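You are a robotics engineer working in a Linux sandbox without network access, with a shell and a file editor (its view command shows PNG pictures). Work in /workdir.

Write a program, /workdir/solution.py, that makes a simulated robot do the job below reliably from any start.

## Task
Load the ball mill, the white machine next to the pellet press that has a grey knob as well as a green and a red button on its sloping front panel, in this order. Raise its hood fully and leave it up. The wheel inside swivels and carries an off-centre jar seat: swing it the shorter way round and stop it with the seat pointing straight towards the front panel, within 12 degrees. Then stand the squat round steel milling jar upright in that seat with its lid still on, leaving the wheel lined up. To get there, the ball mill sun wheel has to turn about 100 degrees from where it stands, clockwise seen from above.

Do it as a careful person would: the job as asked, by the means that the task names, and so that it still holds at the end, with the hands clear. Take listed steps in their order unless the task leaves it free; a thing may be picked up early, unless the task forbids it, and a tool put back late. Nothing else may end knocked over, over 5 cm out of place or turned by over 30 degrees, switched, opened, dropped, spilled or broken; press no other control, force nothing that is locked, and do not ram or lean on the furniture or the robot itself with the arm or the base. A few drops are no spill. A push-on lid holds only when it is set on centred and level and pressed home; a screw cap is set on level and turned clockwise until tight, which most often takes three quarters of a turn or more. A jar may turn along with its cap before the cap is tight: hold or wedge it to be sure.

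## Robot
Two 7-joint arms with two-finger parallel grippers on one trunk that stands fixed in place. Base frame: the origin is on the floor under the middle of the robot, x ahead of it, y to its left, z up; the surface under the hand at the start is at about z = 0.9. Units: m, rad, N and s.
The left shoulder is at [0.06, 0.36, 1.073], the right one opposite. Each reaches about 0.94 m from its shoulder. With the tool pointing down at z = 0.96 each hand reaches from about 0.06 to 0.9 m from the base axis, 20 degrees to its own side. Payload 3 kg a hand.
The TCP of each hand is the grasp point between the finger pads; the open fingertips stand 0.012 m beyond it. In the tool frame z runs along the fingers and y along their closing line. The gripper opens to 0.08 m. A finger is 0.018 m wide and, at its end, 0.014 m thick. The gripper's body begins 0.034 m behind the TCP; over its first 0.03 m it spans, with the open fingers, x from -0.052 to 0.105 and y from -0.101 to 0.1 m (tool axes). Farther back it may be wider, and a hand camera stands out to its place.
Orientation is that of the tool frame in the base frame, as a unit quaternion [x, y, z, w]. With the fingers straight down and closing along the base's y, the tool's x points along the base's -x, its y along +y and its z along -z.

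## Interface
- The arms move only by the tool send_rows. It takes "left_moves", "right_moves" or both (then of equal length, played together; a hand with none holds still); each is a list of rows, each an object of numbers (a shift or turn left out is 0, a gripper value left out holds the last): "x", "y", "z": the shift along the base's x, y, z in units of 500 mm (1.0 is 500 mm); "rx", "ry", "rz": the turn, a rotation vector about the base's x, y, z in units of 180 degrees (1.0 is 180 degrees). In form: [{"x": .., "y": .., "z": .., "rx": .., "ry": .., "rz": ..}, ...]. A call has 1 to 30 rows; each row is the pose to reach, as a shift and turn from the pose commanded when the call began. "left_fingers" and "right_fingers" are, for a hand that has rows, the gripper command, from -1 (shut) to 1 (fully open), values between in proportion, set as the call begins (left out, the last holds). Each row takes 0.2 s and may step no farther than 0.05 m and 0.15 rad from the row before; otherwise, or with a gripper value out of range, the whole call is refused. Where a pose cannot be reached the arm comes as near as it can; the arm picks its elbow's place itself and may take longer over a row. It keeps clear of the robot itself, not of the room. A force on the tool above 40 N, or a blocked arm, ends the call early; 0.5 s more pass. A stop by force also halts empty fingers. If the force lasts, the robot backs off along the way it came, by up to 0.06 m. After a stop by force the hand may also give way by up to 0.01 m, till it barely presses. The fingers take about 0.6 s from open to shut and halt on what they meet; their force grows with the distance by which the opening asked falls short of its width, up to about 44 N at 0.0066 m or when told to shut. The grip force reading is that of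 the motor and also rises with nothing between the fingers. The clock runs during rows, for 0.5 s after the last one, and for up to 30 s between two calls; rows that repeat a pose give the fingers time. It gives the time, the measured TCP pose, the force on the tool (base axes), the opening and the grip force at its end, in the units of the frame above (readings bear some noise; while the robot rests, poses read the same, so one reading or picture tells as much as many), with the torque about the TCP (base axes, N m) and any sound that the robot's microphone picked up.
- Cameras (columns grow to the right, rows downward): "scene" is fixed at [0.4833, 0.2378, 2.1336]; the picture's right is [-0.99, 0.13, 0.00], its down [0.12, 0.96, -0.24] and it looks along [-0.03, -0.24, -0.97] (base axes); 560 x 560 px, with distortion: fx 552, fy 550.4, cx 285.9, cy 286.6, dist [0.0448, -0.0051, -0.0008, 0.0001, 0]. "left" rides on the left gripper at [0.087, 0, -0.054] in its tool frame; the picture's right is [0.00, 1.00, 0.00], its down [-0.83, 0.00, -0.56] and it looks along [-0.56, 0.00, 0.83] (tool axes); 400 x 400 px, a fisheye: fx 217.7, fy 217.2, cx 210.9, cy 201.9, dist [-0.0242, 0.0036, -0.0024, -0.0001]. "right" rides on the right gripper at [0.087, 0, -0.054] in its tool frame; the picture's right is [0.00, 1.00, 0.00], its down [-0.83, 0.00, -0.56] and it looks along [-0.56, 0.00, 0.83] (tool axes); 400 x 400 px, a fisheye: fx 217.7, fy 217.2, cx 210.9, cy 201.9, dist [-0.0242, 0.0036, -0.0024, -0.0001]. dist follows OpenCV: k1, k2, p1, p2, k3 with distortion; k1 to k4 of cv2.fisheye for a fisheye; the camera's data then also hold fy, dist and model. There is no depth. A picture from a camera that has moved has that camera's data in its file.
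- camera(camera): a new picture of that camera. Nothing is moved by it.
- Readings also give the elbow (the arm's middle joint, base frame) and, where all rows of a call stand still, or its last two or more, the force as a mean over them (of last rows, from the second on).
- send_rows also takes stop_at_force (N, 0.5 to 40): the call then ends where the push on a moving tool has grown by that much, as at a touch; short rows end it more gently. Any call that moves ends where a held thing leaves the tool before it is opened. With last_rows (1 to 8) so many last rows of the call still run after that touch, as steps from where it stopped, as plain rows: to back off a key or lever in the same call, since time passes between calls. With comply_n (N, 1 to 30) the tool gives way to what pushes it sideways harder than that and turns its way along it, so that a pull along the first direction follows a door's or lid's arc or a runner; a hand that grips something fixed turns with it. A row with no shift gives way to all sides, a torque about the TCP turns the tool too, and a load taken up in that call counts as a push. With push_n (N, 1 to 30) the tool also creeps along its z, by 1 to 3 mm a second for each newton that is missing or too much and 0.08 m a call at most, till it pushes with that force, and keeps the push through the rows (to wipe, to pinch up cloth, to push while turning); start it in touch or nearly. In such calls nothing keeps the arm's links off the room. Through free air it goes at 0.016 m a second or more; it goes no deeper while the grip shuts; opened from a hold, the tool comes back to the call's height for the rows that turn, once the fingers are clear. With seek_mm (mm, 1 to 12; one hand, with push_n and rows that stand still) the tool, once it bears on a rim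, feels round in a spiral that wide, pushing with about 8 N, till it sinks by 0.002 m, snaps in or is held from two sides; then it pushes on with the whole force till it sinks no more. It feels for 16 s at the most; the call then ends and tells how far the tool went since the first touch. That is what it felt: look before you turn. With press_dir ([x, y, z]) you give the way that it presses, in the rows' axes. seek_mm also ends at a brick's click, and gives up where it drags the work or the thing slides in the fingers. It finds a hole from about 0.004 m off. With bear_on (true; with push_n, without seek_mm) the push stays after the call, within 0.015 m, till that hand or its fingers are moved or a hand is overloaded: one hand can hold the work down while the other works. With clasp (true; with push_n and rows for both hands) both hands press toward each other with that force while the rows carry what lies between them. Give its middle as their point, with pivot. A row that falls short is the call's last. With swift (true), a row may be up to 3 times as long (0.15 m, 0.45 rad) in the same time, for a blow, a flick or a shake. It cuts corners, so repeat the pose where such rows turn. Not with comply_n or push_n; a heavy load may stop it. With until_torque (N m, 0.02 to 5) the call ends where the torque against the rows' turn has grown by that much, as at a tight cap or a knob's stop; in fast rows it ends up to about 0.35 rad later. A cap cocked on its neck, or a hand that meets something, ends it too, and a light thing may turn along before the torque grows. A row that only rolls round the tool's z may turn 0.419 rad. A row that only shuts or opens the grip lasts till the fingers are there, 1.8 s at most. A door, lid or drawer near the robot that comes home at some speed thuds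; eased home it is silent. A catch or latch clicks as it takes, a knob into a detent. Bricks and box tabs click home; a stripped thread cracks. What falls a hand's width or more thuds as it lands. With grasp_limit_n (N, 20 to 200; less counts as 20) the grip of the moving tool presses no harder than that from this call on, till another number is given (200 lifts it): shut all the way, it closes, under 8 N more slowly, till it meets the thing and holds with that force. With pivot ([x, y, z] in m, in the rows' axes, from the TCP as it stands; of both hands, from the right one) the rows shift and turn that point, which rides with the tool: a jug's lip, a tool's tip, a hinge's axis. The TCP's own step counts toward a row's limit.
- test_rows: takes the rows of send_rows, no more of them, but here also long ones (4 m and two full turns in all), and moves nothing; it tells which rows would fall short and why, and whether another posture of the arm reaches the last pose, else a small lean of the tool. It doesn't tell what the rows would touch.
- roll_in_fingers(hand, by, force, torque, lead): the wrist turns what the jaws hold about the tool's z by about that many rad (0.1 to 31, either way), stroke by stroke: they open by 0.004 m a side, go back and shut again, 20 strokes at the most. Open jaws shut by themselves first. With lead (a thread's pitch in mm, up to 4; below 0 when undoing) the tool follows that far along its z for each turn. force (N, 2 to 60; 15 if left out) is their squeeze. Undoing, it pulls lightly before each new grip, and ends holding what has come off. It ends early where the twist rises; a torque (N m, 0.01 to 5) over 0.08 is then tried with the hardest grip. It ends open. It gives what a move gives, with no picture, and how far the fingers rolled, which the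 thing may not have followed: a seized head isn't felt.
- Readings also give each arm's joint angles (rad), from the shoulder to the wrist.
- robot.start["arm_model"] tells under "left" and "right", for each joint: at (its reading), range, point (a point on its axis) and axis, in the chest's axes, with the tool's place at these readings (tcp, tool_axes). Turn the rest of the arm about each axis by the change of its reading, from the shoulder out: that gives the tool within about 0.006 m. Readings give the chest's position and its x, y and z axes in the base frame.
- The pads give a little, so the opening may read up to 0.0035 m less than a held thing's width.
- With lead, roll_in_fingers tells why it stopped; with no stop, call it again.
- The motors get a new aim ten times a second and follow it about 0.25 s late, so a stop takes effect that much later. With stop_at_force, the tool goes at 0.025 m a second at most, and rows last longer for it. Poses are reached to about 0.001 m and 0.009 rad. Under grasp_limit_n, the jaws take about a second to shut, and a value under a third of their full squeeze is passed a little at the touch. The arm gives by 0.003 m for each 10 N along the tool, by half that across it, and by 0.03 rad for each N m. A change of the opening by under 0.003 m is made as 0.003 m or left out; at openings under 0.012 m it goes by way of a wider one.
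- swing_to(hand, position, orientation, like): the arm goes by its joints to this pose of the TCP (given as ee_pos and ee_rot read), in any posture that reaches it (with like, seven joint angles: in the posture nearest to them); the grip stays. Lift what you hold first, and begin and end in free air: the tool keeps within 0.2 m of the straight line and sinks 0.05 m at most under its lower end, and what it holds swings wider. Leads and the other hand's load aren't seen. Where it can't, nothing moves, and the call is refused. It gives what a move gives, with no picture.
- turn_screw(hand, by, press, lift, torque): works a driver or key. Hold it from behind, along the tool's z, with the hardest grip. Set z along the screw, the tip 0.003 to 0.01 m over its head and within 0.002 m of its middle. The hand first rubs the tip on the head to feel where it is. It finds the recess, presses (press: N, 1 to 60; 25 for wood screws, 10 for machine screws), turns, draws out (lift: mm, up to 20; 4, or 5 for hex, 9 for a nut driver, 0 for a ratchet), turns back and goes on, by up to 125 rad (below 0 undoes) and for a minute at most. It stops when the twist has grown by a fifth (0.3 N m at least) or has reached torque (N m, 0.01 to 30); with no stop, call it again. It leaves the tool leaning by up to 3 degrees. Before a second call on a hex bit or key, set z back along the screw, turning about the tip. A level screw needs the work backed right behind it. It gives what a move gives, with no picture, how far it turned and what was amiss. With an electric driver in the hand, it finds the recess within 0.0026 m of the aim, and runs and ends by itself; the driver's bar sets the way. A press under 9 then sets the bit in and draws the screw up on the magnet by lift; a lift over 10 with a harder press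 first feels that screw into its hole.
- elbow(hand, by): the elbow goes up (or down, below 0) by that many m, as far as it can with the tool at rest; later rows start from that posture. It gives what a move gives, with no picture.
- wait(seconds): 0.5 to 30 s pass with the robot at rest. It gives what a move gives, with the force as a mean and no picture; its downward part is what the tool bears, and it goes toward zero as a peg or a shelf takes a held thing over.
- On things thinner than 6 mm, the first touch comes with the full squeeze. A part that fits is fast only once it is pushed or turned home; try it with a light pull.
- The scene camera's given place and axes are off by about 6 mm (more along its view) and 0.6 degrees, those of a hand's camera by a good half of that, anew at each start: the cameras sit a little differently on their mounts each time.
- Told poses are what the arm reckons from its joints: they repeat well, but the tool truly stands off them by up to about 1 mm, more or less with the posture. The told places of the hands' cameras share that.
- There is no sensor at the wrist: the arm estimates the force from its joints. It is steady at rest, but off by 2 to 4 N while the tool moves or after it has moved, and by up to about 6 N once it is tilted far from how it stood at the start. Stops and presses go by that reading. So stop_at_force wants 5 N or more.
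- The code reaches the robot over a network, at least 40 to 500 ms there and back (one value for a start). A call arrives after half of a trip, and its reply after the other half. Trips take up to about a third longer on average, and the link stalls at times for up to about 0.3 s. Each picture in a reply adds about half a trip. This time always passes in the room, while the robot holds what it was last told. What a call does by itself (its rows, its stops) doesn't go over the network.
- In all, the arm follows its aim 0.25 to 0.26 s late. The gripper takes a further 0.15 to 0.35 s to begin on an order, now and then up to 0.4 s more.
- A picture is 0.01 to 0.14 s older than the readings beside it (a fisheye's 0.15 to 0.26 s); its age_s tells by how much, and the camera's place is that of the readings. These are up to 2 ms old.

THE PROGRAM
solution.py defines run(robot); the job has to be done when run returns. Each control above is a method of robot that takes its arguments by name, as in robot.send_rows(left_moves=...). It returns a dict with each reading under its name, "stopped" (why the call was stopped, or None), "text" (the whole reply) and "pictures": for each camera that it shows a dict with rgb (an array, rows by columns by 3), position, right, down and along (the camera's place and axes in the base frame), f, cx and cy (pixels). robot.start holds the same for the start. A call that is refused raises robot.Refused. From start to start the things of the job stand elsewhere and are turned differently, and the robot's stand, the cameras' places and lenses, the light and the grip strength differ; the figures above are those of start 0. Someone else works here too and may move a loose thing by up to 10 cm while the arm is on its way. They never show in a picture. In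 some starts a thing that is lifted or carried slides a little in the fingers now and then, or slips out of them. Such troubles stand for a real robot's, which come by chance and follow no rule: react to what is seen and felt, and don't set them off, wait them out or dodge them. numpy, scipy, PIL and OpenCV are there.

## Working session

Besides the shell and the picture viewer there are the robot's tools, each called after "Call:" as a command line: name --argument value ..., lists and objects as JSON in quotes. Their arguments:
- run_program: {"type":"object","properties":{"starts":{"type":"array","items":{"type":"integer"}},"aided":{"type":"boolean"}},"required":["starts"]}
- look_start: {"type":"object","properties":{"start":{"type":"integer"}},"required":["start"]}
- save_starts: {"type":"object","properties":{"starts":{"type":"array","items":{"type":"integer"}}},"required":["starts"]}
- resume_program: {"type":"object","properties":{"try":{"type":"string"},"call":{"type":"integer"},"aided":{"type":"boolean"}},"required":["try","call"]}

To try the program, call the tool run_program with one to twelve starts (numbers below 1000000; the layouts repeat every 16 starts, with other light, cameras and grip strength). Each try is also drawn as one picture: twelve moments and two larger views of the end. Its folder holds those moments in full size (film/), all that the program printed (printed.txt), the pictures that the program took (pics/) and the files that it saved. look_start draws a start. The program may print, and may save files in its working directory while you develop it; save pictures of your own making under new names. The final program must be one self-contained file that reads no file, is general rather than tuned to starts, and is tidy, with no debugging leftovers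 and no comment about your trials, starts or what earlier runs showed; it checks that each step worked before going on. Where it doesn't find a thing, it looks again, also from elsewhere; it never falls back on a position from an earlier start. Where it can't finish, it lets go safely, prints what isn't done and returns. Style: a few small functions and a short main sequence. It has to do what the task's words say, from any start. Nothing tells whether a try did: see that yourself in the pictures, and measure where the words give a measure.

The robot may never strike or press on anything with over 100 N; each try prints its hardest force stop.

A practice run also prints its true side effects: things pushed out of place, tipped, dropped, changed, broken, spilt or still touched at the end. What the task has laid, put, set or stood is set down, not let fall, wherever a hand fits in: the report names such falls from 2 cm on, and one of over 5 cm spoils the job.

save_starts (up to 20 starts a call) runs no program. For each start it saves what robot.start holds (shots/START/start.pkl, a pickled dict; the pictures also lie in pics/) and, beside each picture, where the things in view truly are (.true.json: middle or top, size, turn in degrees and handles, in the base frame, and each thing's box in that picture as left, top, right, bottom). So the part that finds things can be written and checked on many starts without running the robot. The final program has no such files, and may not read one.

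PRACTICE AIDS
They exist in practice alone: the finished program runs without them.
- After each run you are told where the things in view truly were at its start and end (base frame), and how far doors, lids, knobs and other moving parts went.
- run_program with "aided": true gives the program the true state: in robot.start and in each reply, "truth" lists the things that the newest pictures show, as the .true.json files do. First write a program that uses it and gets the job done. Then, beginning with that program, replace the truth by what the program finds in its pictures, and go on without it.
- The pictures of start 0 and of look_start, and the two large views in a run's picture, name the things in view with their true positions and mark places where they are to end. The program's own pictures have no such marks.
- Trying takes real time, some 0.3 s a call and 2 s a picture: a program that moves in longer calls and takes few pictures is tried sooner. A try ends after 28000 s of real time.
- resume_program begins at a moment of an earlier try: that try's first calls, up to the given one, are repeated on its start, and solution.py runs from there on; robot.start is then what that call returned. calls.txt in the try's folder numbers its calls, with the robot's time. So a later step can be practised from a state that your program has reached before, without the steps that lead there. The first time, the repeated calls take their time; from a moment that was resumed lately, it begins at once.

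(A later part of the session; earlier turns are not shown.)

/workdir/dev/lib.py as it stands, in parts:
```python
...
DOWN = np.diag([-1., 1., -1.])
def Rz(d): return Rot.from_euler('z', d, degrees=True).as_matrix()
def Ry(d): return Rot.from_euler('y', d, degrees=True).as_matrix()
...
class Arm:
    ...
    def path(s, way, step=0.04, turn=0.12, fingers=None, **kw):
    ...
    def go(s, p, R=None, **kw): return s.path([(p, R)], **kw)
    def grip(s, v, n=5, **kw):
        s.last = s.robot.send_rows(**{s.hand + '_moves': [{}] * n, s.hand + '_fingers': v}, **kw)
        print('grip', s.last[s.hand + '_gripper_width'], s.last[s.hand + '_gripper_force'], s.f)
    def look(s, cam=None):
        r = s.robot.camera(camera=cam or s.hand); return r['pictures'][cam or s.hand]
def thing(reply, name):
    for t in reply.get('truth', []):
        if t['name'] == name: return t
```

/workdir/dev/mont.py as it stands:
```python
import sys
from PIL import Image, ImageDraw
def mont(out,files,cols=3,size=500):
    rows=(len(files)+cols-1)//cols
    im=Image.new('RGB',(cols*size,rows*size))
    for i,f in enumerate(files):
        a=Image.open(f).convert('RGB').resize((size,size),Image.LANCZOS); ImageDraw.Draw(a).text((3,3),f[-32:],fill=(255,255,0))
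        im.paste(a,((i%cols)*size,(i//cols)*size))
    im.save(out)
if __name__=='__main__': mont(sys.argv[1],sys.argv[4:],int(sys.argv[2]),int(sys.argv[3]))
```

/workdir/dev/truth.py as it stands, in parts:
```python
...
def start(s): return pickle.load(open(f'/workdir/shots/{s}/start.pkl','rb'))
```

View /workdir/dev/a.png

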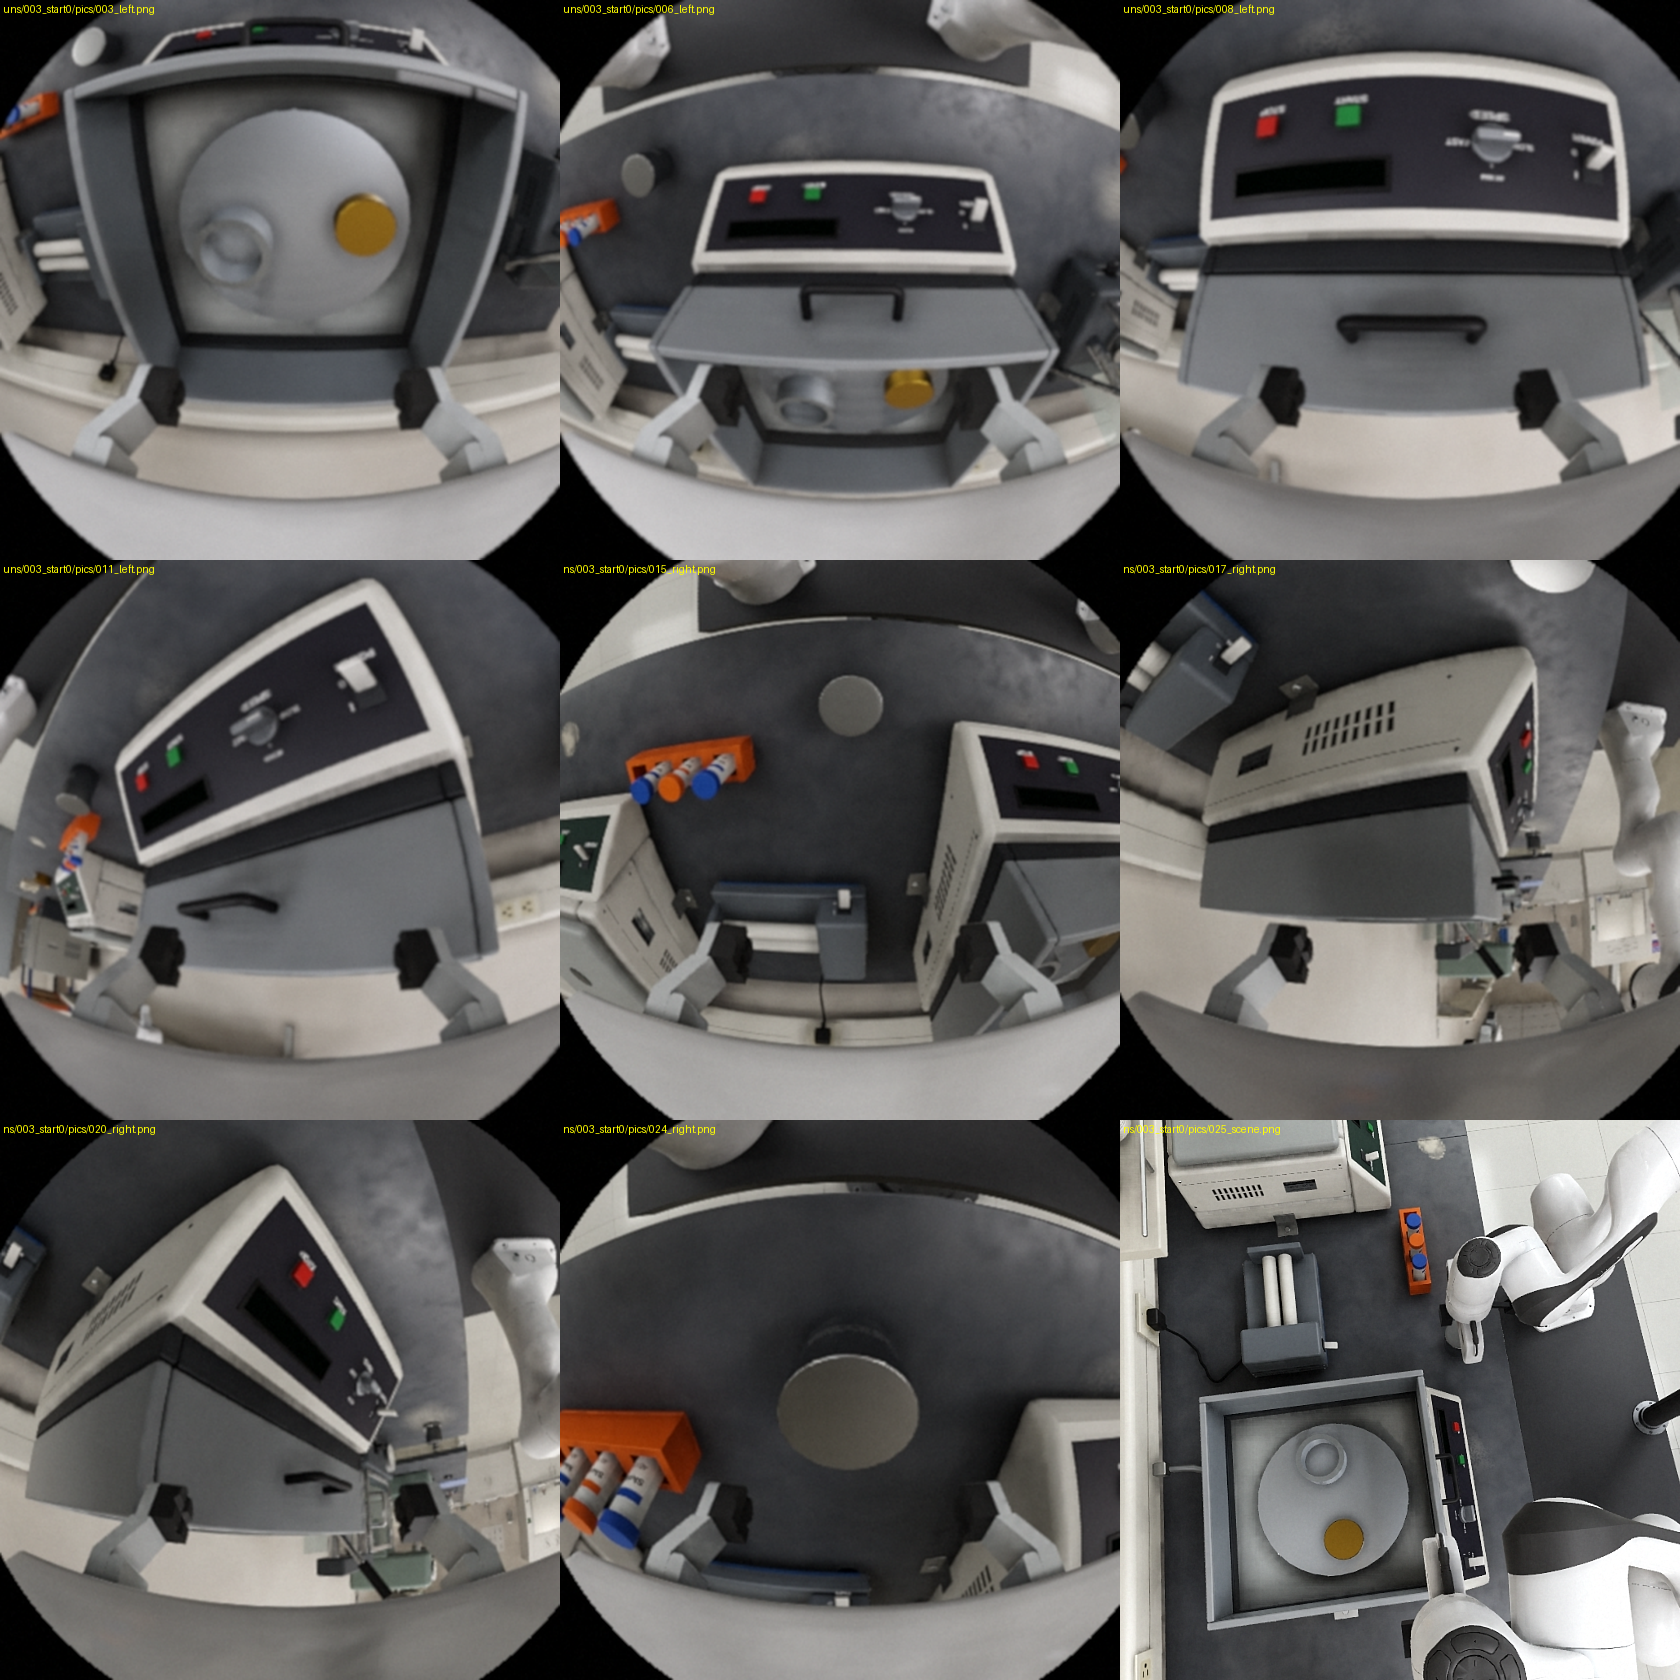

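```bash
cd /workdir; cat > dev/cam.py <<'E'
import numpy as np, json, cv2
from PIL import Image
def load(f):
    f=f.replace('.png','')
    d=json.load(open(f+'.json')); d={k:(np.array(v) if isinstance(v,list) else v) for k,v in d.items()}
    d['rgb']=np.array(Image.open(f+'.png').convert('RGB')); return d
def project(pic, P):
    q=(np.asarray(P,float)-pic['position'])@np.array([pic['right'],pic['down'],pic['along']]).T
    k=pic['dist']
    if pic['model']=='fisheye':
        r=np.hypot(q[...,0],q[...,1])+1e-12; t=np.arctan2(r,q[...,2])
        s=t*(1+k[0]*t**2+k[1]*t**4+k[2]*t**6+k[3]*t**8)/r
        x,y=q[...,0]*s,q[...,1]*s
    else:
        a,b=q[...,0]/q[...,2],q[...,1]/q[...,2]; r2=a*a+b*b
        s=1+k[0]*r2+k[1]*r2**2+k[4]*r2**3
        x=a*s+2*k[2]*a*b+k[3]*(r2+2*a*a); y=b*s+k[2]*(r2+2*b*b)+2*k[3]*a*b
    return np.stack([pic['f']*x+pic['cx'],pic['fy']*y+pic['cy']],-1)
def ray(pic,uv):
    K=np.array([[pic['f'],0,pic['cx']],[0,pic['fy'],pic['cy']],[0,0,1]])
    uv=np.array(uv,float).reshape(-1,1,2)
    n=(cv2.fisheye.undistortPoints(uv,K,pic['dist']) if pic['model']=='fisheye' else cv2.undistortPoints(uv,K,pic['dist'])).reshape(-1,2)
    d=np.c_[n,np.ones(len(n))]@np.array([pic['right'],pic['down'],pic['along']])
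    return d/np.linalg.norm(d,axis=1,keepdims=True)
def onplane(pic,uv,axis,val):
    d=ray(pic,uv); return pic['position']+d*((val-pic['position'][axis])/d[:,axis])[:,None]
def circ(c,r,n=72):
    a=np.linspace(0,2*np.pi,n); return np.c_[c[0]+r*np.cos(a),c[1]+r*np.sin(a),np.full(n,c[2])]
def seg(a,b,n=30): return np.linspace(a,b,n)
def overlay(pic,curves,S=3,gain=1.0):
    im=cv2.resize(np.clip(pic['rgb']*gain,0,255).astype(np.uint8),None,fx=S,fy=S,interpolation=cv2.INTER_CUBIC)
    for c in curves:
        for u in (project(pic,c)+0.5)*S-0.5: cv2.circle(im,(int(round(u[0]*16)),int(round(u[1]*16))),14,(255,0,0),-1,cv2.LINE_AA,4)
    return im
def ortho(pic,o,ex,ey,w,h,res):
    o,ex,ey=map(lambda v:np.array(v,float),(o,ex,ey))
    X,Y=np.meshgrid(np.arange(0,w,res),np.arange(0,h,res))
    uv=project(pic,o+X[...,None]*ex+Y[...,None]*ey).astype(np.float32)
    return cv2.remap(pic['rgb'],uv[...,0],uv[...,1],cv2.INTER_CUBIC)
def save(f,im): Image.fromarray(im).save(f)
E
cat > dev/g1.py <<'E'
from cam import *
R='/workdir/runs/003_start0/pics/'
W=np.array([0.61,0.13,0])
def box(x0,x1,y0,y1,z): return [seg(W+[x0,y0,z],W+[x1,y0,z]),seg(W+[x0,y1,z],W+[x1,y1,z]),seg(W+[x0,y0,z],W+[x0,y1,z]),seg(W+[x1,y0,z],W+[x1,y1,z])]
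C=box(-0.19,0.208,-0.19,0.19,1.105)+box(-0.19,0.208,-0.19,0.19,1.225)+[seg(W+[-0.222,-0.045,1.15],W+[-0.222,0.045,1.15],12)]
C+=[circ([0.61,0.13,1.086],0.14),circ([0.622,0.061,1.11],0.034,30),circ([0.622,0.061,1.11],0.042,30),circ([0.61-0.075*np.cos(np.radians(80)),0.13+0.075*np.sin(np.radians(80)),1.11],0.035,30)]
ims=[overlay(load(R+f),C,2,1.3) for f in('003_left','006_left','008_left','017_right')]
save('a.png',np.vstack([np.hstack(ims[:2]),np.hstack(ims[2:])]))
E
cd dev; python3 g1.py
```

```text
(no output)
```

View /workdir/dev/a.png

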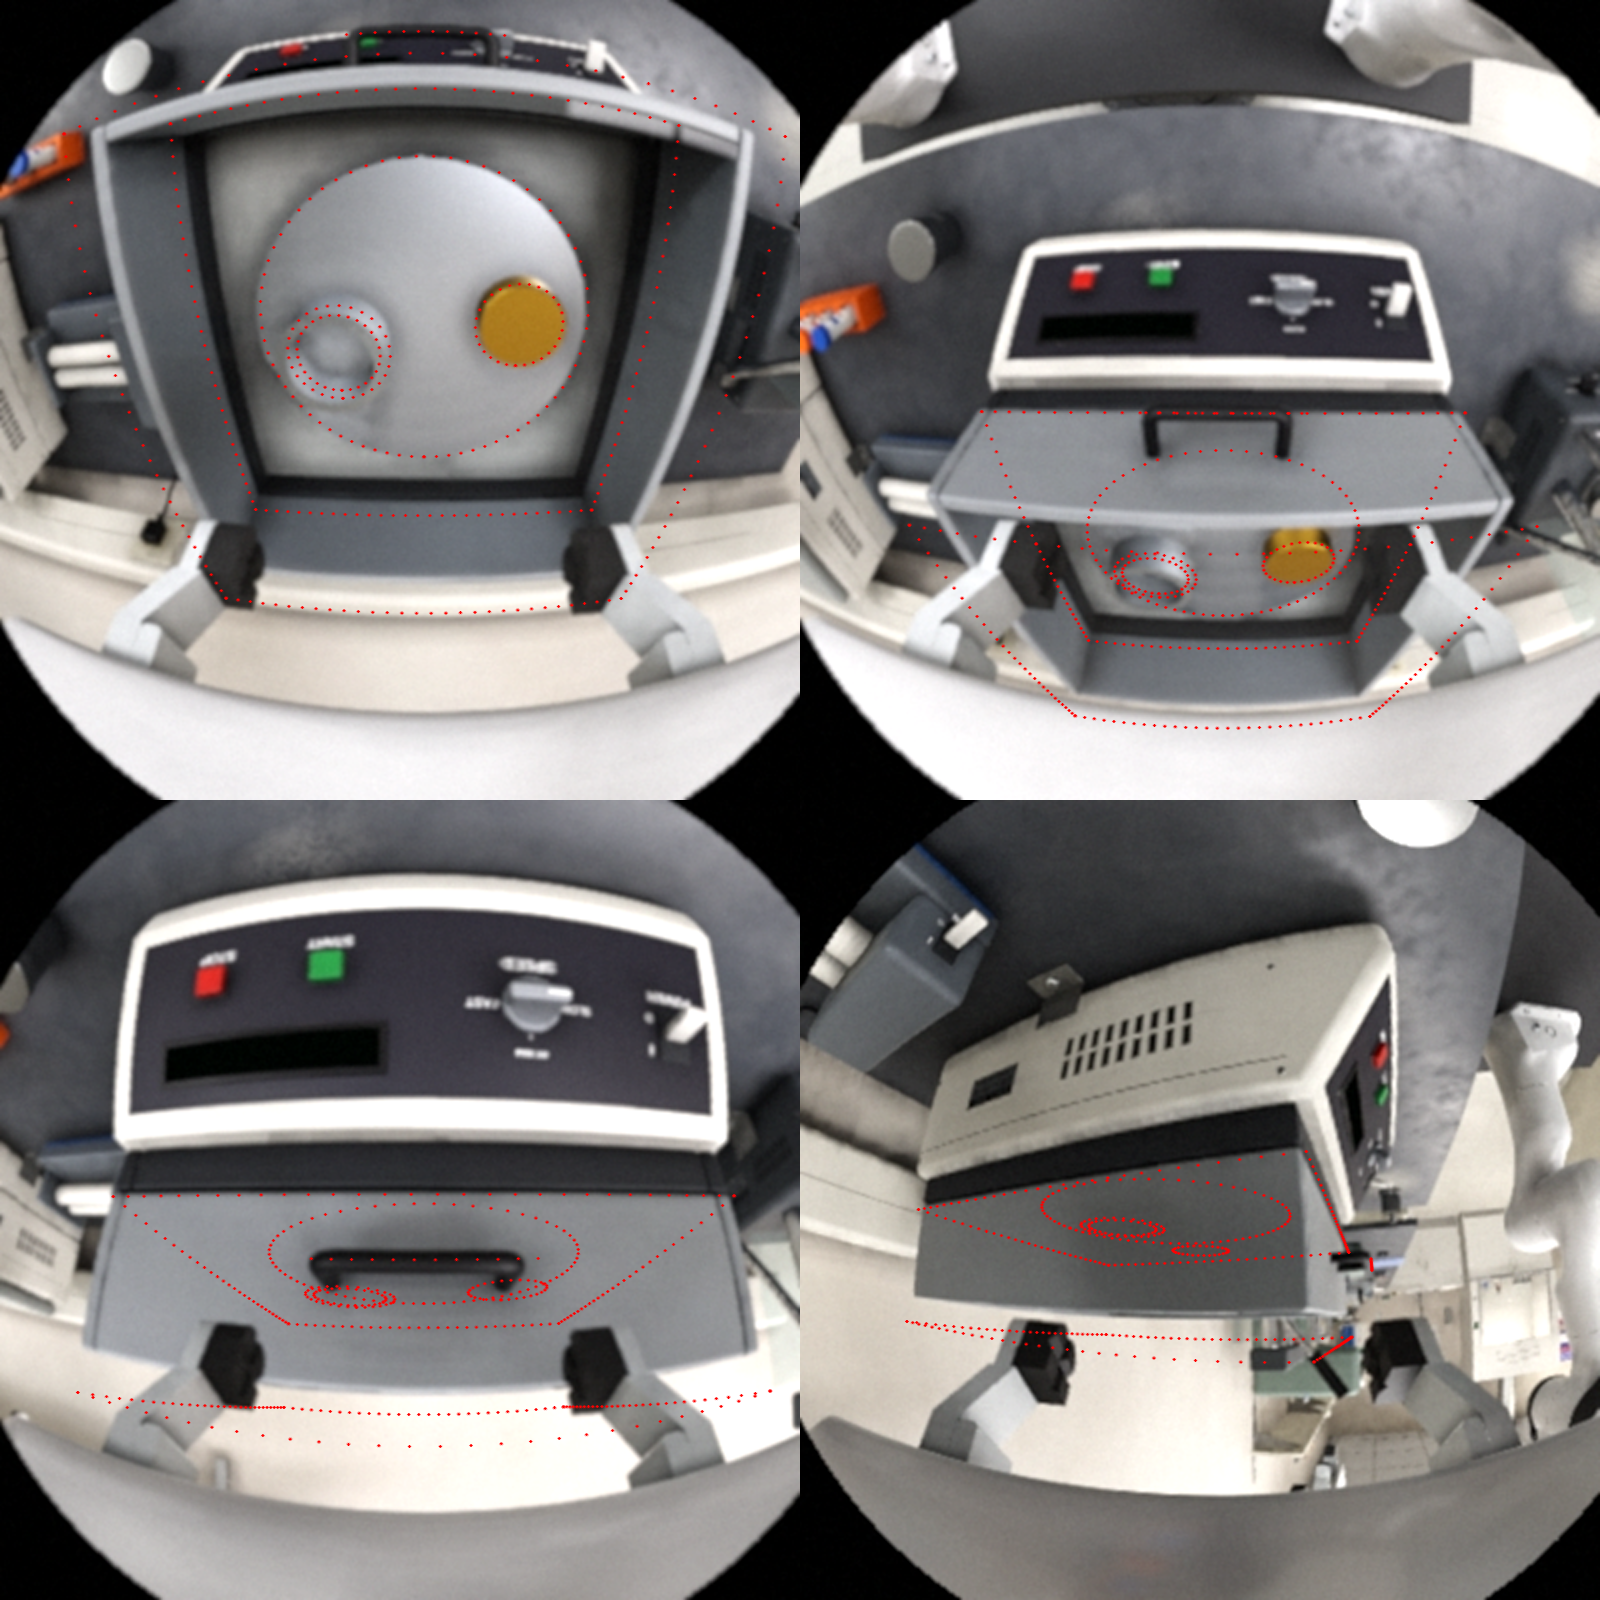

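```bash
cd /workdir/dev; cat >> cam.py <<'E'
def tri(obs):
    A=np.zeros((3,3));b=np.zeros(3);L=[]
    for pic,uv in obs:
        d=ray(pic,uv)[0];M=np.eye(3)-np.outer(d,d);A+=M;b+=M@pic['position'];L.append((M,pic['position']))
    x=np.linalg.solve(A,b); return x,[round(float(np.linalg.norm(M@(x-p))),4) for M,p in L]
E
cat > g2.py <<'E'
from cam import *
np.set_printoptions(precision=4,suppress=True)
R='/workdir/runs/003_start0/pics/'
W=np.array([0.61,0.13,0])
P=[load(R+f) for f in('003_left','006_left','008_left','017_right')]
def t(name,*o):
    x,e=tri([(P[i],((u%800)/2-.25,(v%800)/2-.25)) for i,u,v in o]); print(name,x-W,e)
t('top front R',(0,93,131),(1,929,496),(2,84,1346))
t('top front L',(0,753,133),(1,1513,499),(2,757,1350))
t('bottom front R',(1,981,409),(2,119,1193),(3,1304,1147))
t('bottom front L',(1,1462,410),(2,729,1195))
t('red',(0,292,48),(1,1083,280),(2,210,981),(3,1378,1055))
t('green',(0,370,42),(1,1161,276),(2,325,966),(3,1381,1095))
t('handle R',(0,354,32),(1,1150,414),(2,319,1263))
t('handle L',(0,493,33),(1,1284,417),(2,515,1263))
t('handle foot R',(1,1153,453),(2,331,1281))
t('brass',(0,521,325),(1,1298,563))
print(onplane(P[3],[((915-800)/2,(1296-800)/2),((924-800)/2,(1205-800)/2),((920-800)/2,(1178-800)/2),((1298-800)/2,(1103-800)/2)],1,0.13-0.182)-W)
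print(onplane(P[2],[(420/2,(1250-800)/2),(420/2,(1274-800)/2)],0,0.388)-W)
E
python3 g2.py
cat > kin.py <<'E'
import numpy as np, pickle
from scipy.spatial.transform import Rotation as Rot
from scipy.optimize import least_squares
M=pickle.load(open('/workdir/shots/0/start.pkl','rb'))['arm_model']
CH=np.array([0,0,1.073])
def fk(hand,q):
    m=M[hand]; R=np.eye(3); t=np.zeros(3); pts=[]
    for i in range(7):
        a=np.array(m['axis'][i]);a=a/np.linalg.norm(a); p=np.array(m['point'][i]); pts.append(R@p+t+CH)
        Ri=Rot.from_rotvec(a*(q[i]-m['at'][i])).as_matrix()
        t=t+R@(p-Ri@p); R=R@Ri
    return R@m['tcp']+t+CH, R@np.array(m['tool_axes']).T, pts
def ik(hand,p,R,q0=None,margin=0.05):
    m=M[hand]; lo,hi=np.array(m['range']).T; lo=lo+margin;hi=hi-margin
    q0=np.clip(m['at'] if q0 is None else q0,lo+1e-3,hi-1e-3)
    def f(q):
        a,B,_=fk(hand,q); return np.r_[a-p,0.3*Rot.from_matrix(B@R.T).as_rotvec(),0.002*(q-q0)]
    r=least_squares(f,q0,bounds=(lo,hi)); return r.x,np.linalg.norm(r.fun[:3]),np.linalg.norm(r.fun[3:6])/0.3
E
```

```text
top front R [-0.1885 -0.1894  1.198 ] [0.0007, 0.0005, 0.0003]
top front L [-0.1879  0.1853  1.1997] [0.001, 0.0009, 0.0007]
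bottom front R [-0.1889 -0.1896  1.102 ] [0.0024, 0.0024, 0.0001]
bottom front L [-0.1921  0.1852  1.1057] [0.001, 0.001]
red [-0.2538 -0.1221  0.9983] [0.0039, 0.0019, 0.0012, 0.006]
green [-0.2531 -0.0516  0.9969] [0.0036, 0.0029, 0.0019, 0.0043]
handle R [-0.2225 -0.0411  1.1521] [0.001, 0.0008, 0.0002]
handle L [-0.2213  0.0362  1.1523] [0.0021, 0.0016, 0.0008]
handle foot R [-0.1917 -0.043   1.1508] [0.0003, 0.0003]
brass [-0.0142  0.074   1.1107] [0.0008, 0.0008]
[[ 0.2041 -0.182   1.1979]
 [ 0.2081 -0.182   1.0988]
 [ 0.2304 -0.182   1.0647]
 [-0.1866 -0.182   1.0681]]
[[-0.222  -0.0015  1.1463]
 [-0.222  -0.0015  1.1561]]
```

```bash
cd /workdir; cat > dev/e2.py <<'E'
def run(robot):
    L, Rr = Arm(robot,'left'), Arm(robot,'right')
    H=np.array(thing(robot.start,'ball mill hood')['pivot'])
    def bar(th): return H+Ry(th)@np.array([-0.43,0,0.045])
    def tool(a,yaw=0): return Rz(yaw)@Ry(a-90)@Rz(-90)@DOWN
    def ang():
        r=robot.camera(camera='scene'); print('   hood',thing(r,'ball mill hood')['now'])
    b=bar(0); R=tool(35)
    print(R)
    L.go([0.45,0.25,1.40])
    L.go(b+[-0.06,0,0.17],R,fingers=0.0)
    L.go(b-0.06*R[:,2],R)
    L.look()
    L.go(b,R,step=0.015,stop_at_force=10)
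    L.look()
    L.grip(-1,grasp_limit_n=30)
    prev=0
    for th in (5,20,40,55):
        L.path([(bar(t),tool(35-t*0.5)) for t in np.linspace(prev,th,max(2,int((th-prev)/2)+1))[1:]])
        L.last=robot.wait(seconds=0.5); print('th',th,L.f,L.last['left_torque'],L.last['left_gripper_width'])
        L.grip(-0.3); ang()
        L.grip(-1)
        prev=th
    L.look()
    Rr.go([0.45,-0.25,1.3],Rz(50)@Ry(-50)@DOWN); Rr.look()
E
cat dev/lib.py dev/e2.py > solution.py
```

```text
(no output)
```

Call:
run_program --starts '[6]' --aided true

```text
start 6: the program ran to its end; ended at 63 s after 30 calls; force stops 0; side effects: mill lid is still touched; picture: runs/004_start6/film.png
truly, at the start (base frame, m): ball mill hood middle [0.714, 0.08, 1.164], turned to -0.0 degrees (shut 0.0, open 100.0); ball mill sun wheel middle [0.71, 0.082, 1.086], turned to 100.0 degrees (shut 0.0, open 360.0); milling jar middle [0.499, -0.18, 0.926], turned -90.0 degrees; ball mill jar seat top [0.722, 0.011, 1.09], turned 10.0 degrees; pellet press pump lever middle [0.661, 0.489, 1.185], turned to -0.0 degrees (shut 0.0, open 38.0); sealed slurry tube cap middle [0.569, -0.345, 1.012], turned -90.0 degrees; sealed slurry tube cap middle [0.569, -0.395, 1.012], turned -90.0 degrees; sealed slurry tube cap middle [0.569, -0.445, 1.012], turned -90.0 degrees; ball mill power switch middle [0.46, 0.23, 1.026], turned to -0.0 degrees (shut 0.0, open 36.0); pellet press guard door middle [0.594, 0.653, 1.143], turned to 0.0 degrees (shut 0.0, open 110.0); sealed slurry tube middle [0.569, -0.345, 0.955], turned -90.0 degrees; sealed slurry tube middle [0.569, -0.395, 0.955], turned -90.0 degrees; sealed slurry tube middle [0.569, -0.445, 0.955], turned -90.0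 degrees; roller mixer motor switch middle [0.699, -0.265, 0.967], turned to -0.0 degrees (shut 0.0, open 36.0); ball mill speed knob middle [0.463, 0.14, 1.02], turned to 0.0 degrees (shut 0.0, open 180.0); tube rack middle [0.569, -0.42, 0.925], turned -90.0 degrees
truly, at the end (base frame, m): ball mill hood middle [0.849, 0.08, 1.306], turned to 54.9 degrees (shut 0.0, open 100.0); ball mill sun wheel middle [0.71, 0.082, 1.086], turned to 100.0 degrees (shut 0.0, open 360.0); milling jar middle [0.499, -0.18, 0.926], turned -90.0 degrees; ball mill jar seat top [0.722, 0.011, 1.09], turned 10.0 degrees; sealed slurry tube cap middle [0.569, -0.345, 1.012], turned -90.0 degrees; sealed slurry tube cap middle [0.569, -0.395, 1.012], turned -90.0 degrees; milling jar cap middle [0.499, -0.18, 0.962], turned -90.0 degrees; sealed slurry tube cap middle [0.569, -0.445, 1.012], turned -90.0 degrees; ball mill stop button middle [0.455, -0.04, 0.998], slid to -0.0 (shut 0.0, open 0.003); sealed slurry tube middle [0.569, -0.345, 0.955], turned -90.0 degrees; sealed slurry tube middle [0.569, -0.395, 0.955], turned -90.0 degrees; ball mill start button middle [0.455, 0.03, 0.998], slid to -0.0 (shut 0.0, open 0.003); sealed slurry tube middle [0.569, -0.445, 0.955], turned -90.0 degrees; powder jar middle [0.897, -0.272, 1.595], turned -76.0 degrees; roller mixer motor switch middle [0.699, -0.265, 0.967], turned to -0.0 degrees (shut 0.0, open 36.0); tube rack middle [0.569, -0.42, 0.925], turned -90.0 degrees
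truly, parts that move: ball mill hood turns from 0 (shut) to 100 (open) degrees: -0 at the start, -0 to 54.9 on the way, 54.9 at the end; ball mill sun wheel turns from 0 (shut) to 360 (open) degrees: 100 at the start, 100 to 100 on the way, 100 at the end; pellet press pump lever turns from 0 (shut) to 38 (open) degrees: -0 at the start, -0 to -0 on the way, -0 at the end; ball mill power switch turns from 0 (shut) to 36 (open) degrees: -0 at the start, -0 to -0 on the way, -0 at the end; pellet press guard door turns from 0 (shut) to 110 (open) degrees: 0 at the start, 0 to 0 on the way, 0 at the end; roller mixer motor switch turns from 0 (shut) to 36 (open) degrees: -0 at the start, -0 to -0 on the way, -0 at the end; ball mill speed knob turns from 0 (shut) to 180 (open) degrees: 0 at the start, 0 to 0 on the way, 0 at the end; ball mill start button slides from 0 (shut) to 3 (open) mm: -0 at the start, -0 to -0 on the way, -0 at the end
[[-1.27359553e-16  5.73576436e-01  8.19152044e-01]
 [ 1.00000000e+00  2.22044605e-16  0.00000000e+00]
 [-1.81888292e-16  8.19152044e-01 -5.73576436e-01]]
left at [0.45   0.2501 1.3998] err [ 0.      0.0001 -0.0002] rot err 0.003 F [-0.8  2.4 -1. ] w 0.0799 q [0.077, -0.311, 0.145, 1.532, 0.045, 1.915, 0.234] elbow [0.0401, 0.3503, 1.3991]
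left at [0.4276 0.0804 1.3203] err [-0.0004  0.0004  0.0003] rot err 0.004 F [ 1.   0.4 -0.1] w 0.04 q [0.41, -0.689, 0.298, 2.361, -0.583, 0.752, -0.565] elbow [-0.078, 0.394, 1.367]
left at [0.4393 0.0799 1.1842] err [ 0.0004 -0.0001 -0.0002] rot err 0.006 F [2.6 1.3 0.9] w 0.04 q [0.251, -0.642, 0.415, 2.618, -0.787, 0.445, -0.274] elbow [-0.0728, 0.3601, 1.3711]
left at [0.4877 0.0791 1.1503] err [-0.0003 -0.0009  0.0003] rot err 0.006 F [1.5 1.7 0.3] w 0.04 q [0.065, -0.478, 0.504, 2.546, -0.96, 0.335, -0.134] elbow [-0.024, 0.3261, 1.3869]
grip 0.01 28.8 [1.7 1.8 3.5]
left at [0.4921 0.0793 1.1827] err [-0.0015 -0.0007 -0.0046] rot err 0.011 F [-1.8 -4.3 -8.7] w 0.01 q [0.087, -0.504, 0.478, 2.512, -0.93, 0.367, -0.185] elbow [-0.0318, 0.3299, 1.3848]
th 5 [-1.4 -4.6 -8.6] [-0.43, 0.29, 0.05] 0.0096
grip 0.0285 2.8 [ 2.1  1.  -3.1]
   hood 2.6
grip 0.0096 29.4 [-4.8  2.   0.7]
left at [0.5298 0.0791 1.3007] err [ 0.0005 -0.0009  0.0063] rot err 0.007 F [-7.3 -1.8 -8. ] w 0.0096 q [0.086, -0.482, 0.419, 2.295, -0.911, 0.41, -0.323] elbow [-0.022, 0.3331, 1.3881]
th 20 [-6.7 -2.1 -8. ] [-0.38, 0.02, 0.07] 0.0096
grip 0.0285 2.5 [-1.7  1.5 -5.6]
   hood 19.4
grip 0.0096 31.1 [-2.7  1.  -1.7]
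left at [0.6179 0.0795 1.4169] err [ 0.0004 -0.0005  0.001 ] rot err 0.009 F [-5.2 -3.9 -4.1] w 0.01 q [-0.024, -0.25, 0.45, 1.895, -1.047, 0.429, -0.351] elbow [0.0551, 0.3239, 1.398]
th 40 [-4.8 -3.8 -4.4] [-0.56, 0.15, 0.36] 0.0096
grip 0.0281 0.7 [ 0.2 -0.2 -2.7]
   hood 38.8
grip 0.0096 30.0 [ 4.4 -3.  -4.9]
left at [0.7089 0.0801 1.4824] err [ 0.0007  0.0001 -0.0006] rot err 0.013 F [  0.9  -4.  -11.7] w 0.0096 q [-0.038, 0.066, 0.483, 1.477, -1.225, 0.466, -0.365] elbow [0.1549, 0.3251, 1.3828]
th 55 [  1.8  -4.4 -11.6] [-0.34, -0.16, -0.02] 0.0096
grip 0.0278 0.0 [ 0.8  0.4 -0.6]
   hood 54.9
grip 0.0096 29.1 [ 0.7  0.5 -0.6]
right at [ 0.4495 -0.2501  1.2994] err [-0.0005 -0.0001 -0.0006] rot err 0.003 F [ 0.7 -1.3 -4.8] w 0.0799 q [0.36, -0.855, -0.183, 2.503, 0.515, 0.831, -0.908] elbow [-0.108, -0.4391, 1.342]
```

```bash
cd /workdir; ls runs/004_start6/pics/*.png runs/004_start6/film; tail -4 runs/004_start6/calls.txt; python3 dev/mont.py dev/a.png 3 440 $(ls runs/004_start6/pics/*.png | grep -v 000_ | tail -4) $(ls runs/004_start6/pics/*.png | grep -v 000_ | head -2)
```

```text
runs/004_start6/pics/000_left.png
runs/004_start6/pics/000_right.png
runs/004_start6/pics/000_scene.png
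runs/004_start6/pics/005_left.png
runs/004_start6/pics/008_left.png
runs/004_start6/pics/014_scene.png
runs/004_start6/pics/020_scene.png
runs/004_start6/pics/026_scene.png
runs/004_start6/pics/033_scene.png
runs/004_start6/pics/035_left.png
runs/004_start6/pics/038_right.png

runs/004_start6/film:
00_0s.png
01_6s.png
02_12s.png
03_22s.png
04_27s.png
05_32s.png
06_39s.png
07_44s.png
08_49s.png
09_55s.png
10_62s.png
11_63s.png
27 57.9 s send_rows
28 58.4 s camera
29 61.8 s send_rows
30 62.2 s camera
```

View /workdir/runs/004_start6/film.png

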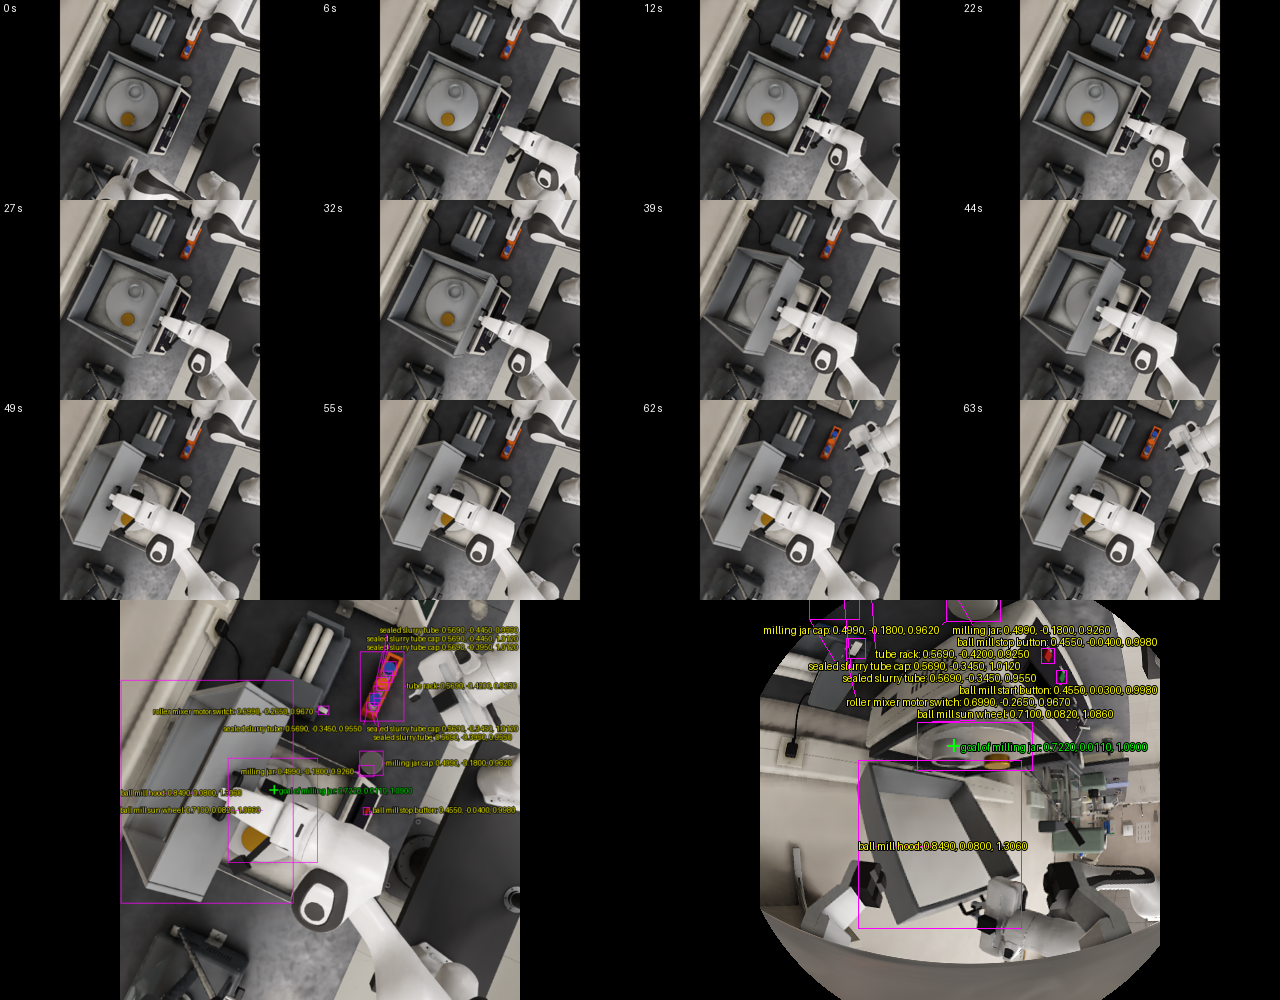

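View /workdir/dev/a.png

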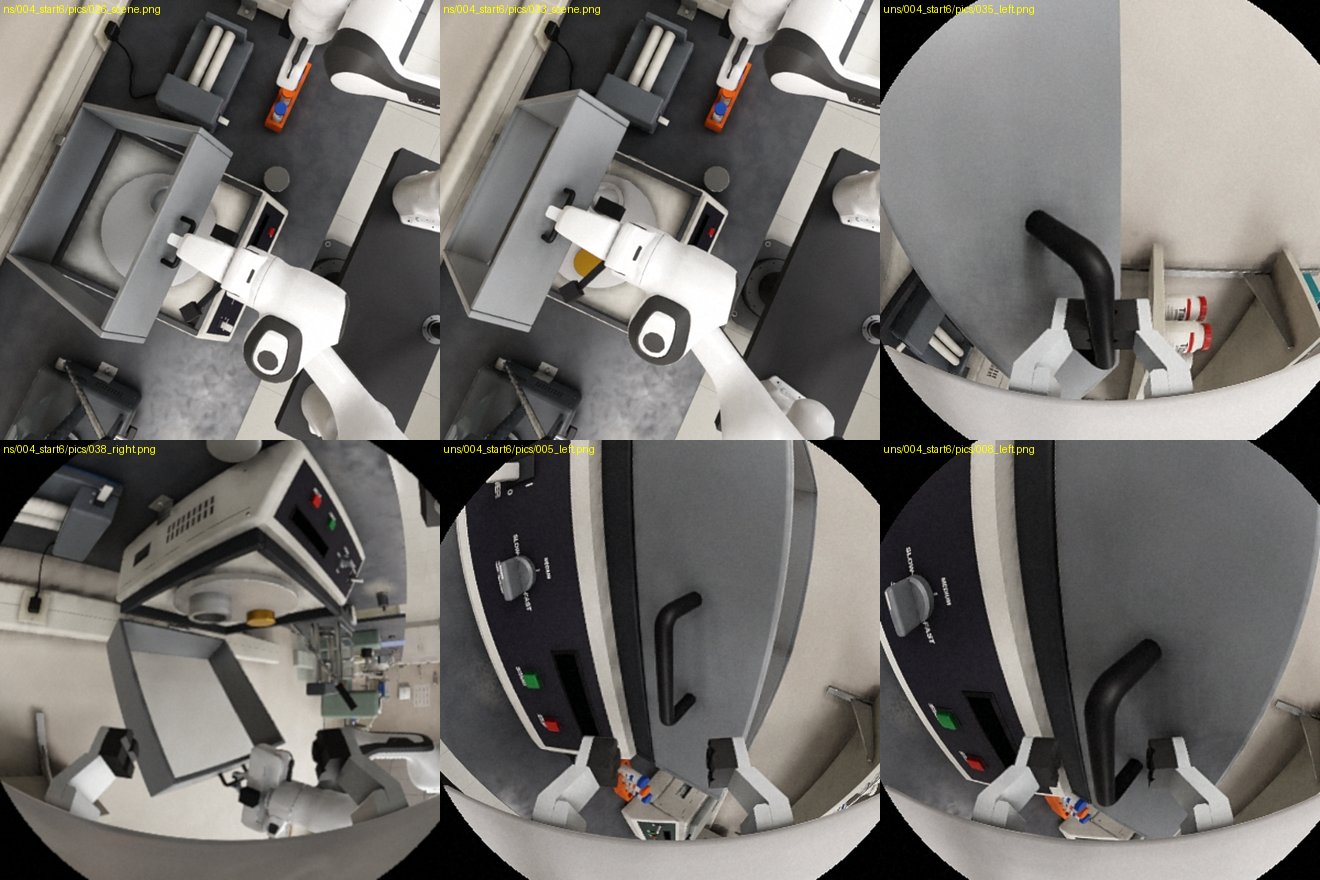

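```bash
cd /workdir/dev; cat > k1.py <<'E'
from kin import *
from lib import *
np.set_printoptions(precision=3,suppress=True,linewidth=200)
def tool(a,yaw=0,roll=-90): return Rz(yaw)@Ry(a-90)@Rz(roll)@DOWN
for W in [(0.71,0.08),(0.71,0.23),(0.66,0.03),(0.61,0.13),(0.71,0.03)]:
    H=np.array([W[0]+0.208,W[1],1.105])
    print(W)
    for a,yaw in [(15,0),(15,-15),(5,-15),(5,-25),(-5,-20)]:
        q=np.array([-0.038, 0.066, 0.483, 1.477, -1.225, 0.466, -0.365]);best=None
        for th in range(50,100,2):
            p=H+Ry(th)@np.array([-0.43,0,0.045])
            q,e,er=ik('left',p,tool(a,yaw),q,0.15)
            if e>0.002: break
            best=(th,q)
        print('  handle',a,yaw,best)
    for a,yaw in [(20,0),(10,0),(10,-10),(0,-10)]:
        q=np.array([0, 0.4, 0., 1.2, 0, 0.3, 0]);best=None
        for r in np.arange(0.08,0.4,0.01):
            R=tool(a,yaw,0)
            p=H+Ry(101)@np.array([-r,0.183,0])-0.012*R[:,2]
            q,e,er=ik('left',p,R,q,0.15)
            if e>0.002: break
            best=(round(r,2),q,fk('left',q)[2][3],fk('left',q)[2][5])
        print('  push',a,yaw,best)
E
python3 k1.py
```

```text
(0.71, 0.08)
  handle 15 0 (68, array([ 0.187,  0.571,  0.491,  0.684, -0.995,  0.798, -0.877]))
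  handle 15 -15 (70, array([ 0.216,  0.633,  0.359,  0.59 , -0.489,  0.652, -1.316]))
  handle 5 -15 (72, array([ 0.128,  0.713,  0.555,  0.58 , -0.784,  0.456, -1.183]))
  handle 5 -25 (72, array([ 0.444,  0.659, -0.206,  0.628,  0.441,  0.397, -1.868]))
  handle -5 -20 (72, array([-0.015,  0.772,  0.808,  0.653, -1.077,  0.22 , -1.067]))
  push 20 0 (np.float64(0.23), array([ 0.229,  0.878, -0.286,  0.634,  0.084,  0.43 ,  0.144]), array([0.351, 0.316, 1.214]), array([0.726, 0.276, 1.324]))
  push 10 0 (np.float64(0.25), array([ 0.281,  0.952, -0.469,  0.59 ,  0.275,  0.253,  0.105]), array([0.359, 0.312, 1.196]), array([0.735, 0.272, 1.302]))
  push 10 -10 (np.float64(0.25), array([-0.005,  0.925,  0.288,  0.608, -0.159,  0.232, -0.071]), array([0.36 , 0.338, 1.2  ]), array([0.737, 0.297, 1.302]))
  push 0 -10 None
(0.71, 0.23)
  handle 15 0 (74, array([ 0.123,  0.546,  0.121,  0.694, -0.406,  0.628, -1.239]))
  handle 15 -15 (74, array([ 0.426,  0.581, -0.56 ,  0.697,  0.652,  0.644, -1.898]))
  handle 5 -15 (74, array([ 2.712, -0.667, -2.066,  0.892, -0.875,  0.368, -1.305]))
  handle 5 -25 (50, array([ 1.942, -0.203, -1.749,  1.303, -2.579, -0.426,  0.824]))
  handle -5 -20 (62, array([ 0.044,  0.308, -0.112,  1.021, -1.869, -0.426,  0.401]))
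  push 20 0 (np.float64(0.24), array([-0.124,  0.887,  0.163,  0.58 , -0.055,  0.46 , -0.076]), array([0.356, 0.383, 1.21 ]), array([0.728, 0.406, 1.333]))
  push 10 0 (np.float64(0.26), array([-0.149,  0.951,  0.264,  0.53 , -0.156,  0.279, -0.06 ]), array([0.363, 0.384, 1.192]), array([0.737, 0.408, 1.312]))
  push 10 -10 (np.float64(0.25), array([ 0.064,  0.93 , -0.362,  0.541,  1.066,  0.421, -0.784]), array([0.361, 0.37 , 1.2  ]), array([0.732, 0.391, 1.327]))
  push 0 -10 (np.float64(0.26), array([-0.355,  1.099,  1.005,  0.568, -0.453,  0.138, -0.404]), array([0.367, 0.4  , 1.177]), array([0.746, 0.417, 1.279]))
(0.66, 0.03)
  handle 15 0 (72, array([ 0.45 ,  0.673,  0.186,  0.448, -0.823,  0.886, -0.934]))
  handle 15 -15 (72, array([ 0.24 ,  0.524,  0.389,  0.761, -0.63 ,  0.629, -1.148]))
  handle 5 -15 (76, array([ 0.333,  0.746,  0.281,  0.455, -0.628,  0.509, -1.178]))
  handle 5 -25 (76, array([ 0.27 ,  0.718,  0.376,  0.539, -0.341,  0.428, -1.493]))
  handle -5 -20 (76, array([ 0.123,  0.756,  0.666,  0.602, -1.079,  0.257, -0.98 ]))
  push 20 0 (np.float64(0.3), array([ 0.382,  0.836, -0.537,  0.565,  0.236,  0.584,  0.171]), array([0.337, 0.294, 1.232]), array([0.69 , 0.228, 1.393]))
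  push 10 0 (np.float64(0.32), array([ 0.478,  0.899, -0.821,  0.606,  0.525,  0.386,  0.099]), array([0.338, 0.284, 1.226]), array([0.698, 0.222, 1.371]))
  push 10 -10 (np.float64(0.33), array([ 0.161,  0.873,  0.019,  0.471, -0.003,  0.4  , -0.012]), array([0.351, 0.311, 1.213]), array([0.702, 0.252, 1.379]))
  push 0 -10 None
(0.61, 0.13)
  handle 15 0 (84, array([ 0.354,  0.66 , -0.031,  0.463, -0.452,  0.78 , -1.132]))
  handle 15 -15 (84, array([ 0.39 ,  0.551, -0.183,  0.684,  0.092,  0.604, -1.562]))
  handle 5 -15 (86, array([ 0.27 ,  0.569,  0.032,  0.757, -0.113,  0.333, -1.479]))
  handle 5 -25 (82, array([ 2.712, -0.687, -1.865,  0.978, -0.973,  0.385, -1.293]))
  handle -5 -20 (88, array([ 0.044,  0.814,  0.669,  0.524, -0.613,  0.229, -1.457]))
  push 20 0 (np.float64(0.38), array([ 0.237,  0.65 , -0.388,  0.643,  0.248,  0.655, -0.005]), array([0.312, 0.331, 1.278]), array([0.655, 0.313, 1.47 ]))
  push 10 0 None
  push 10 -10 None
  push 0 -10 None
(0.71, 0.03)
  handle 15 0 (66, array([ 0.331,  0.689,  0.521,  0.487, -1.109,  0.906, -0.875]))
  handle 15 -15 (68, array([ 0.357,  0.702,  0.255,  0.463, -0.506,  0.709, -1.262]))
  handle 5 -15 (70, array([ 0.303,  0.766,  0.37 ,  0.452, -0.719,  0.505, -1.156]))
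  handle 5 -25 (70, array([ 0.182,  0.784,  0.673,  0.502, -0.654,  0.456, -1.417]))
  handle -5 -20 (70, array([ 0.093,  0.803,  0.793,  0.577, -1.213,  0.276, -0.959]))
  push 20 0 (np.float64(0.22), array([ 0.306,  0.948, -0.389,  0.545,  0.092,  0.471,  0.237]), array([0.357, 0.299, 1.195]), array([0.725, 0.234, 1.315]))
  push 10 0 (np.float64(0.24), array([ 0.336,  1.035, -0.589,  0.478,  0.256,  0.308,  0.248]), array([0.365, 0.302, 1.175]), array([0.733, 0.235, 1.294]))
  push 10 -10 (np.float64(0.24), array([ 0.147,  0.961,  0.042,  0.549, -0.01 ,  0.236, -0.024]), array([0.362, 0.312, 1.186]), array([0.736, 0.251, 1.292]))
  push 0 -10 None
```

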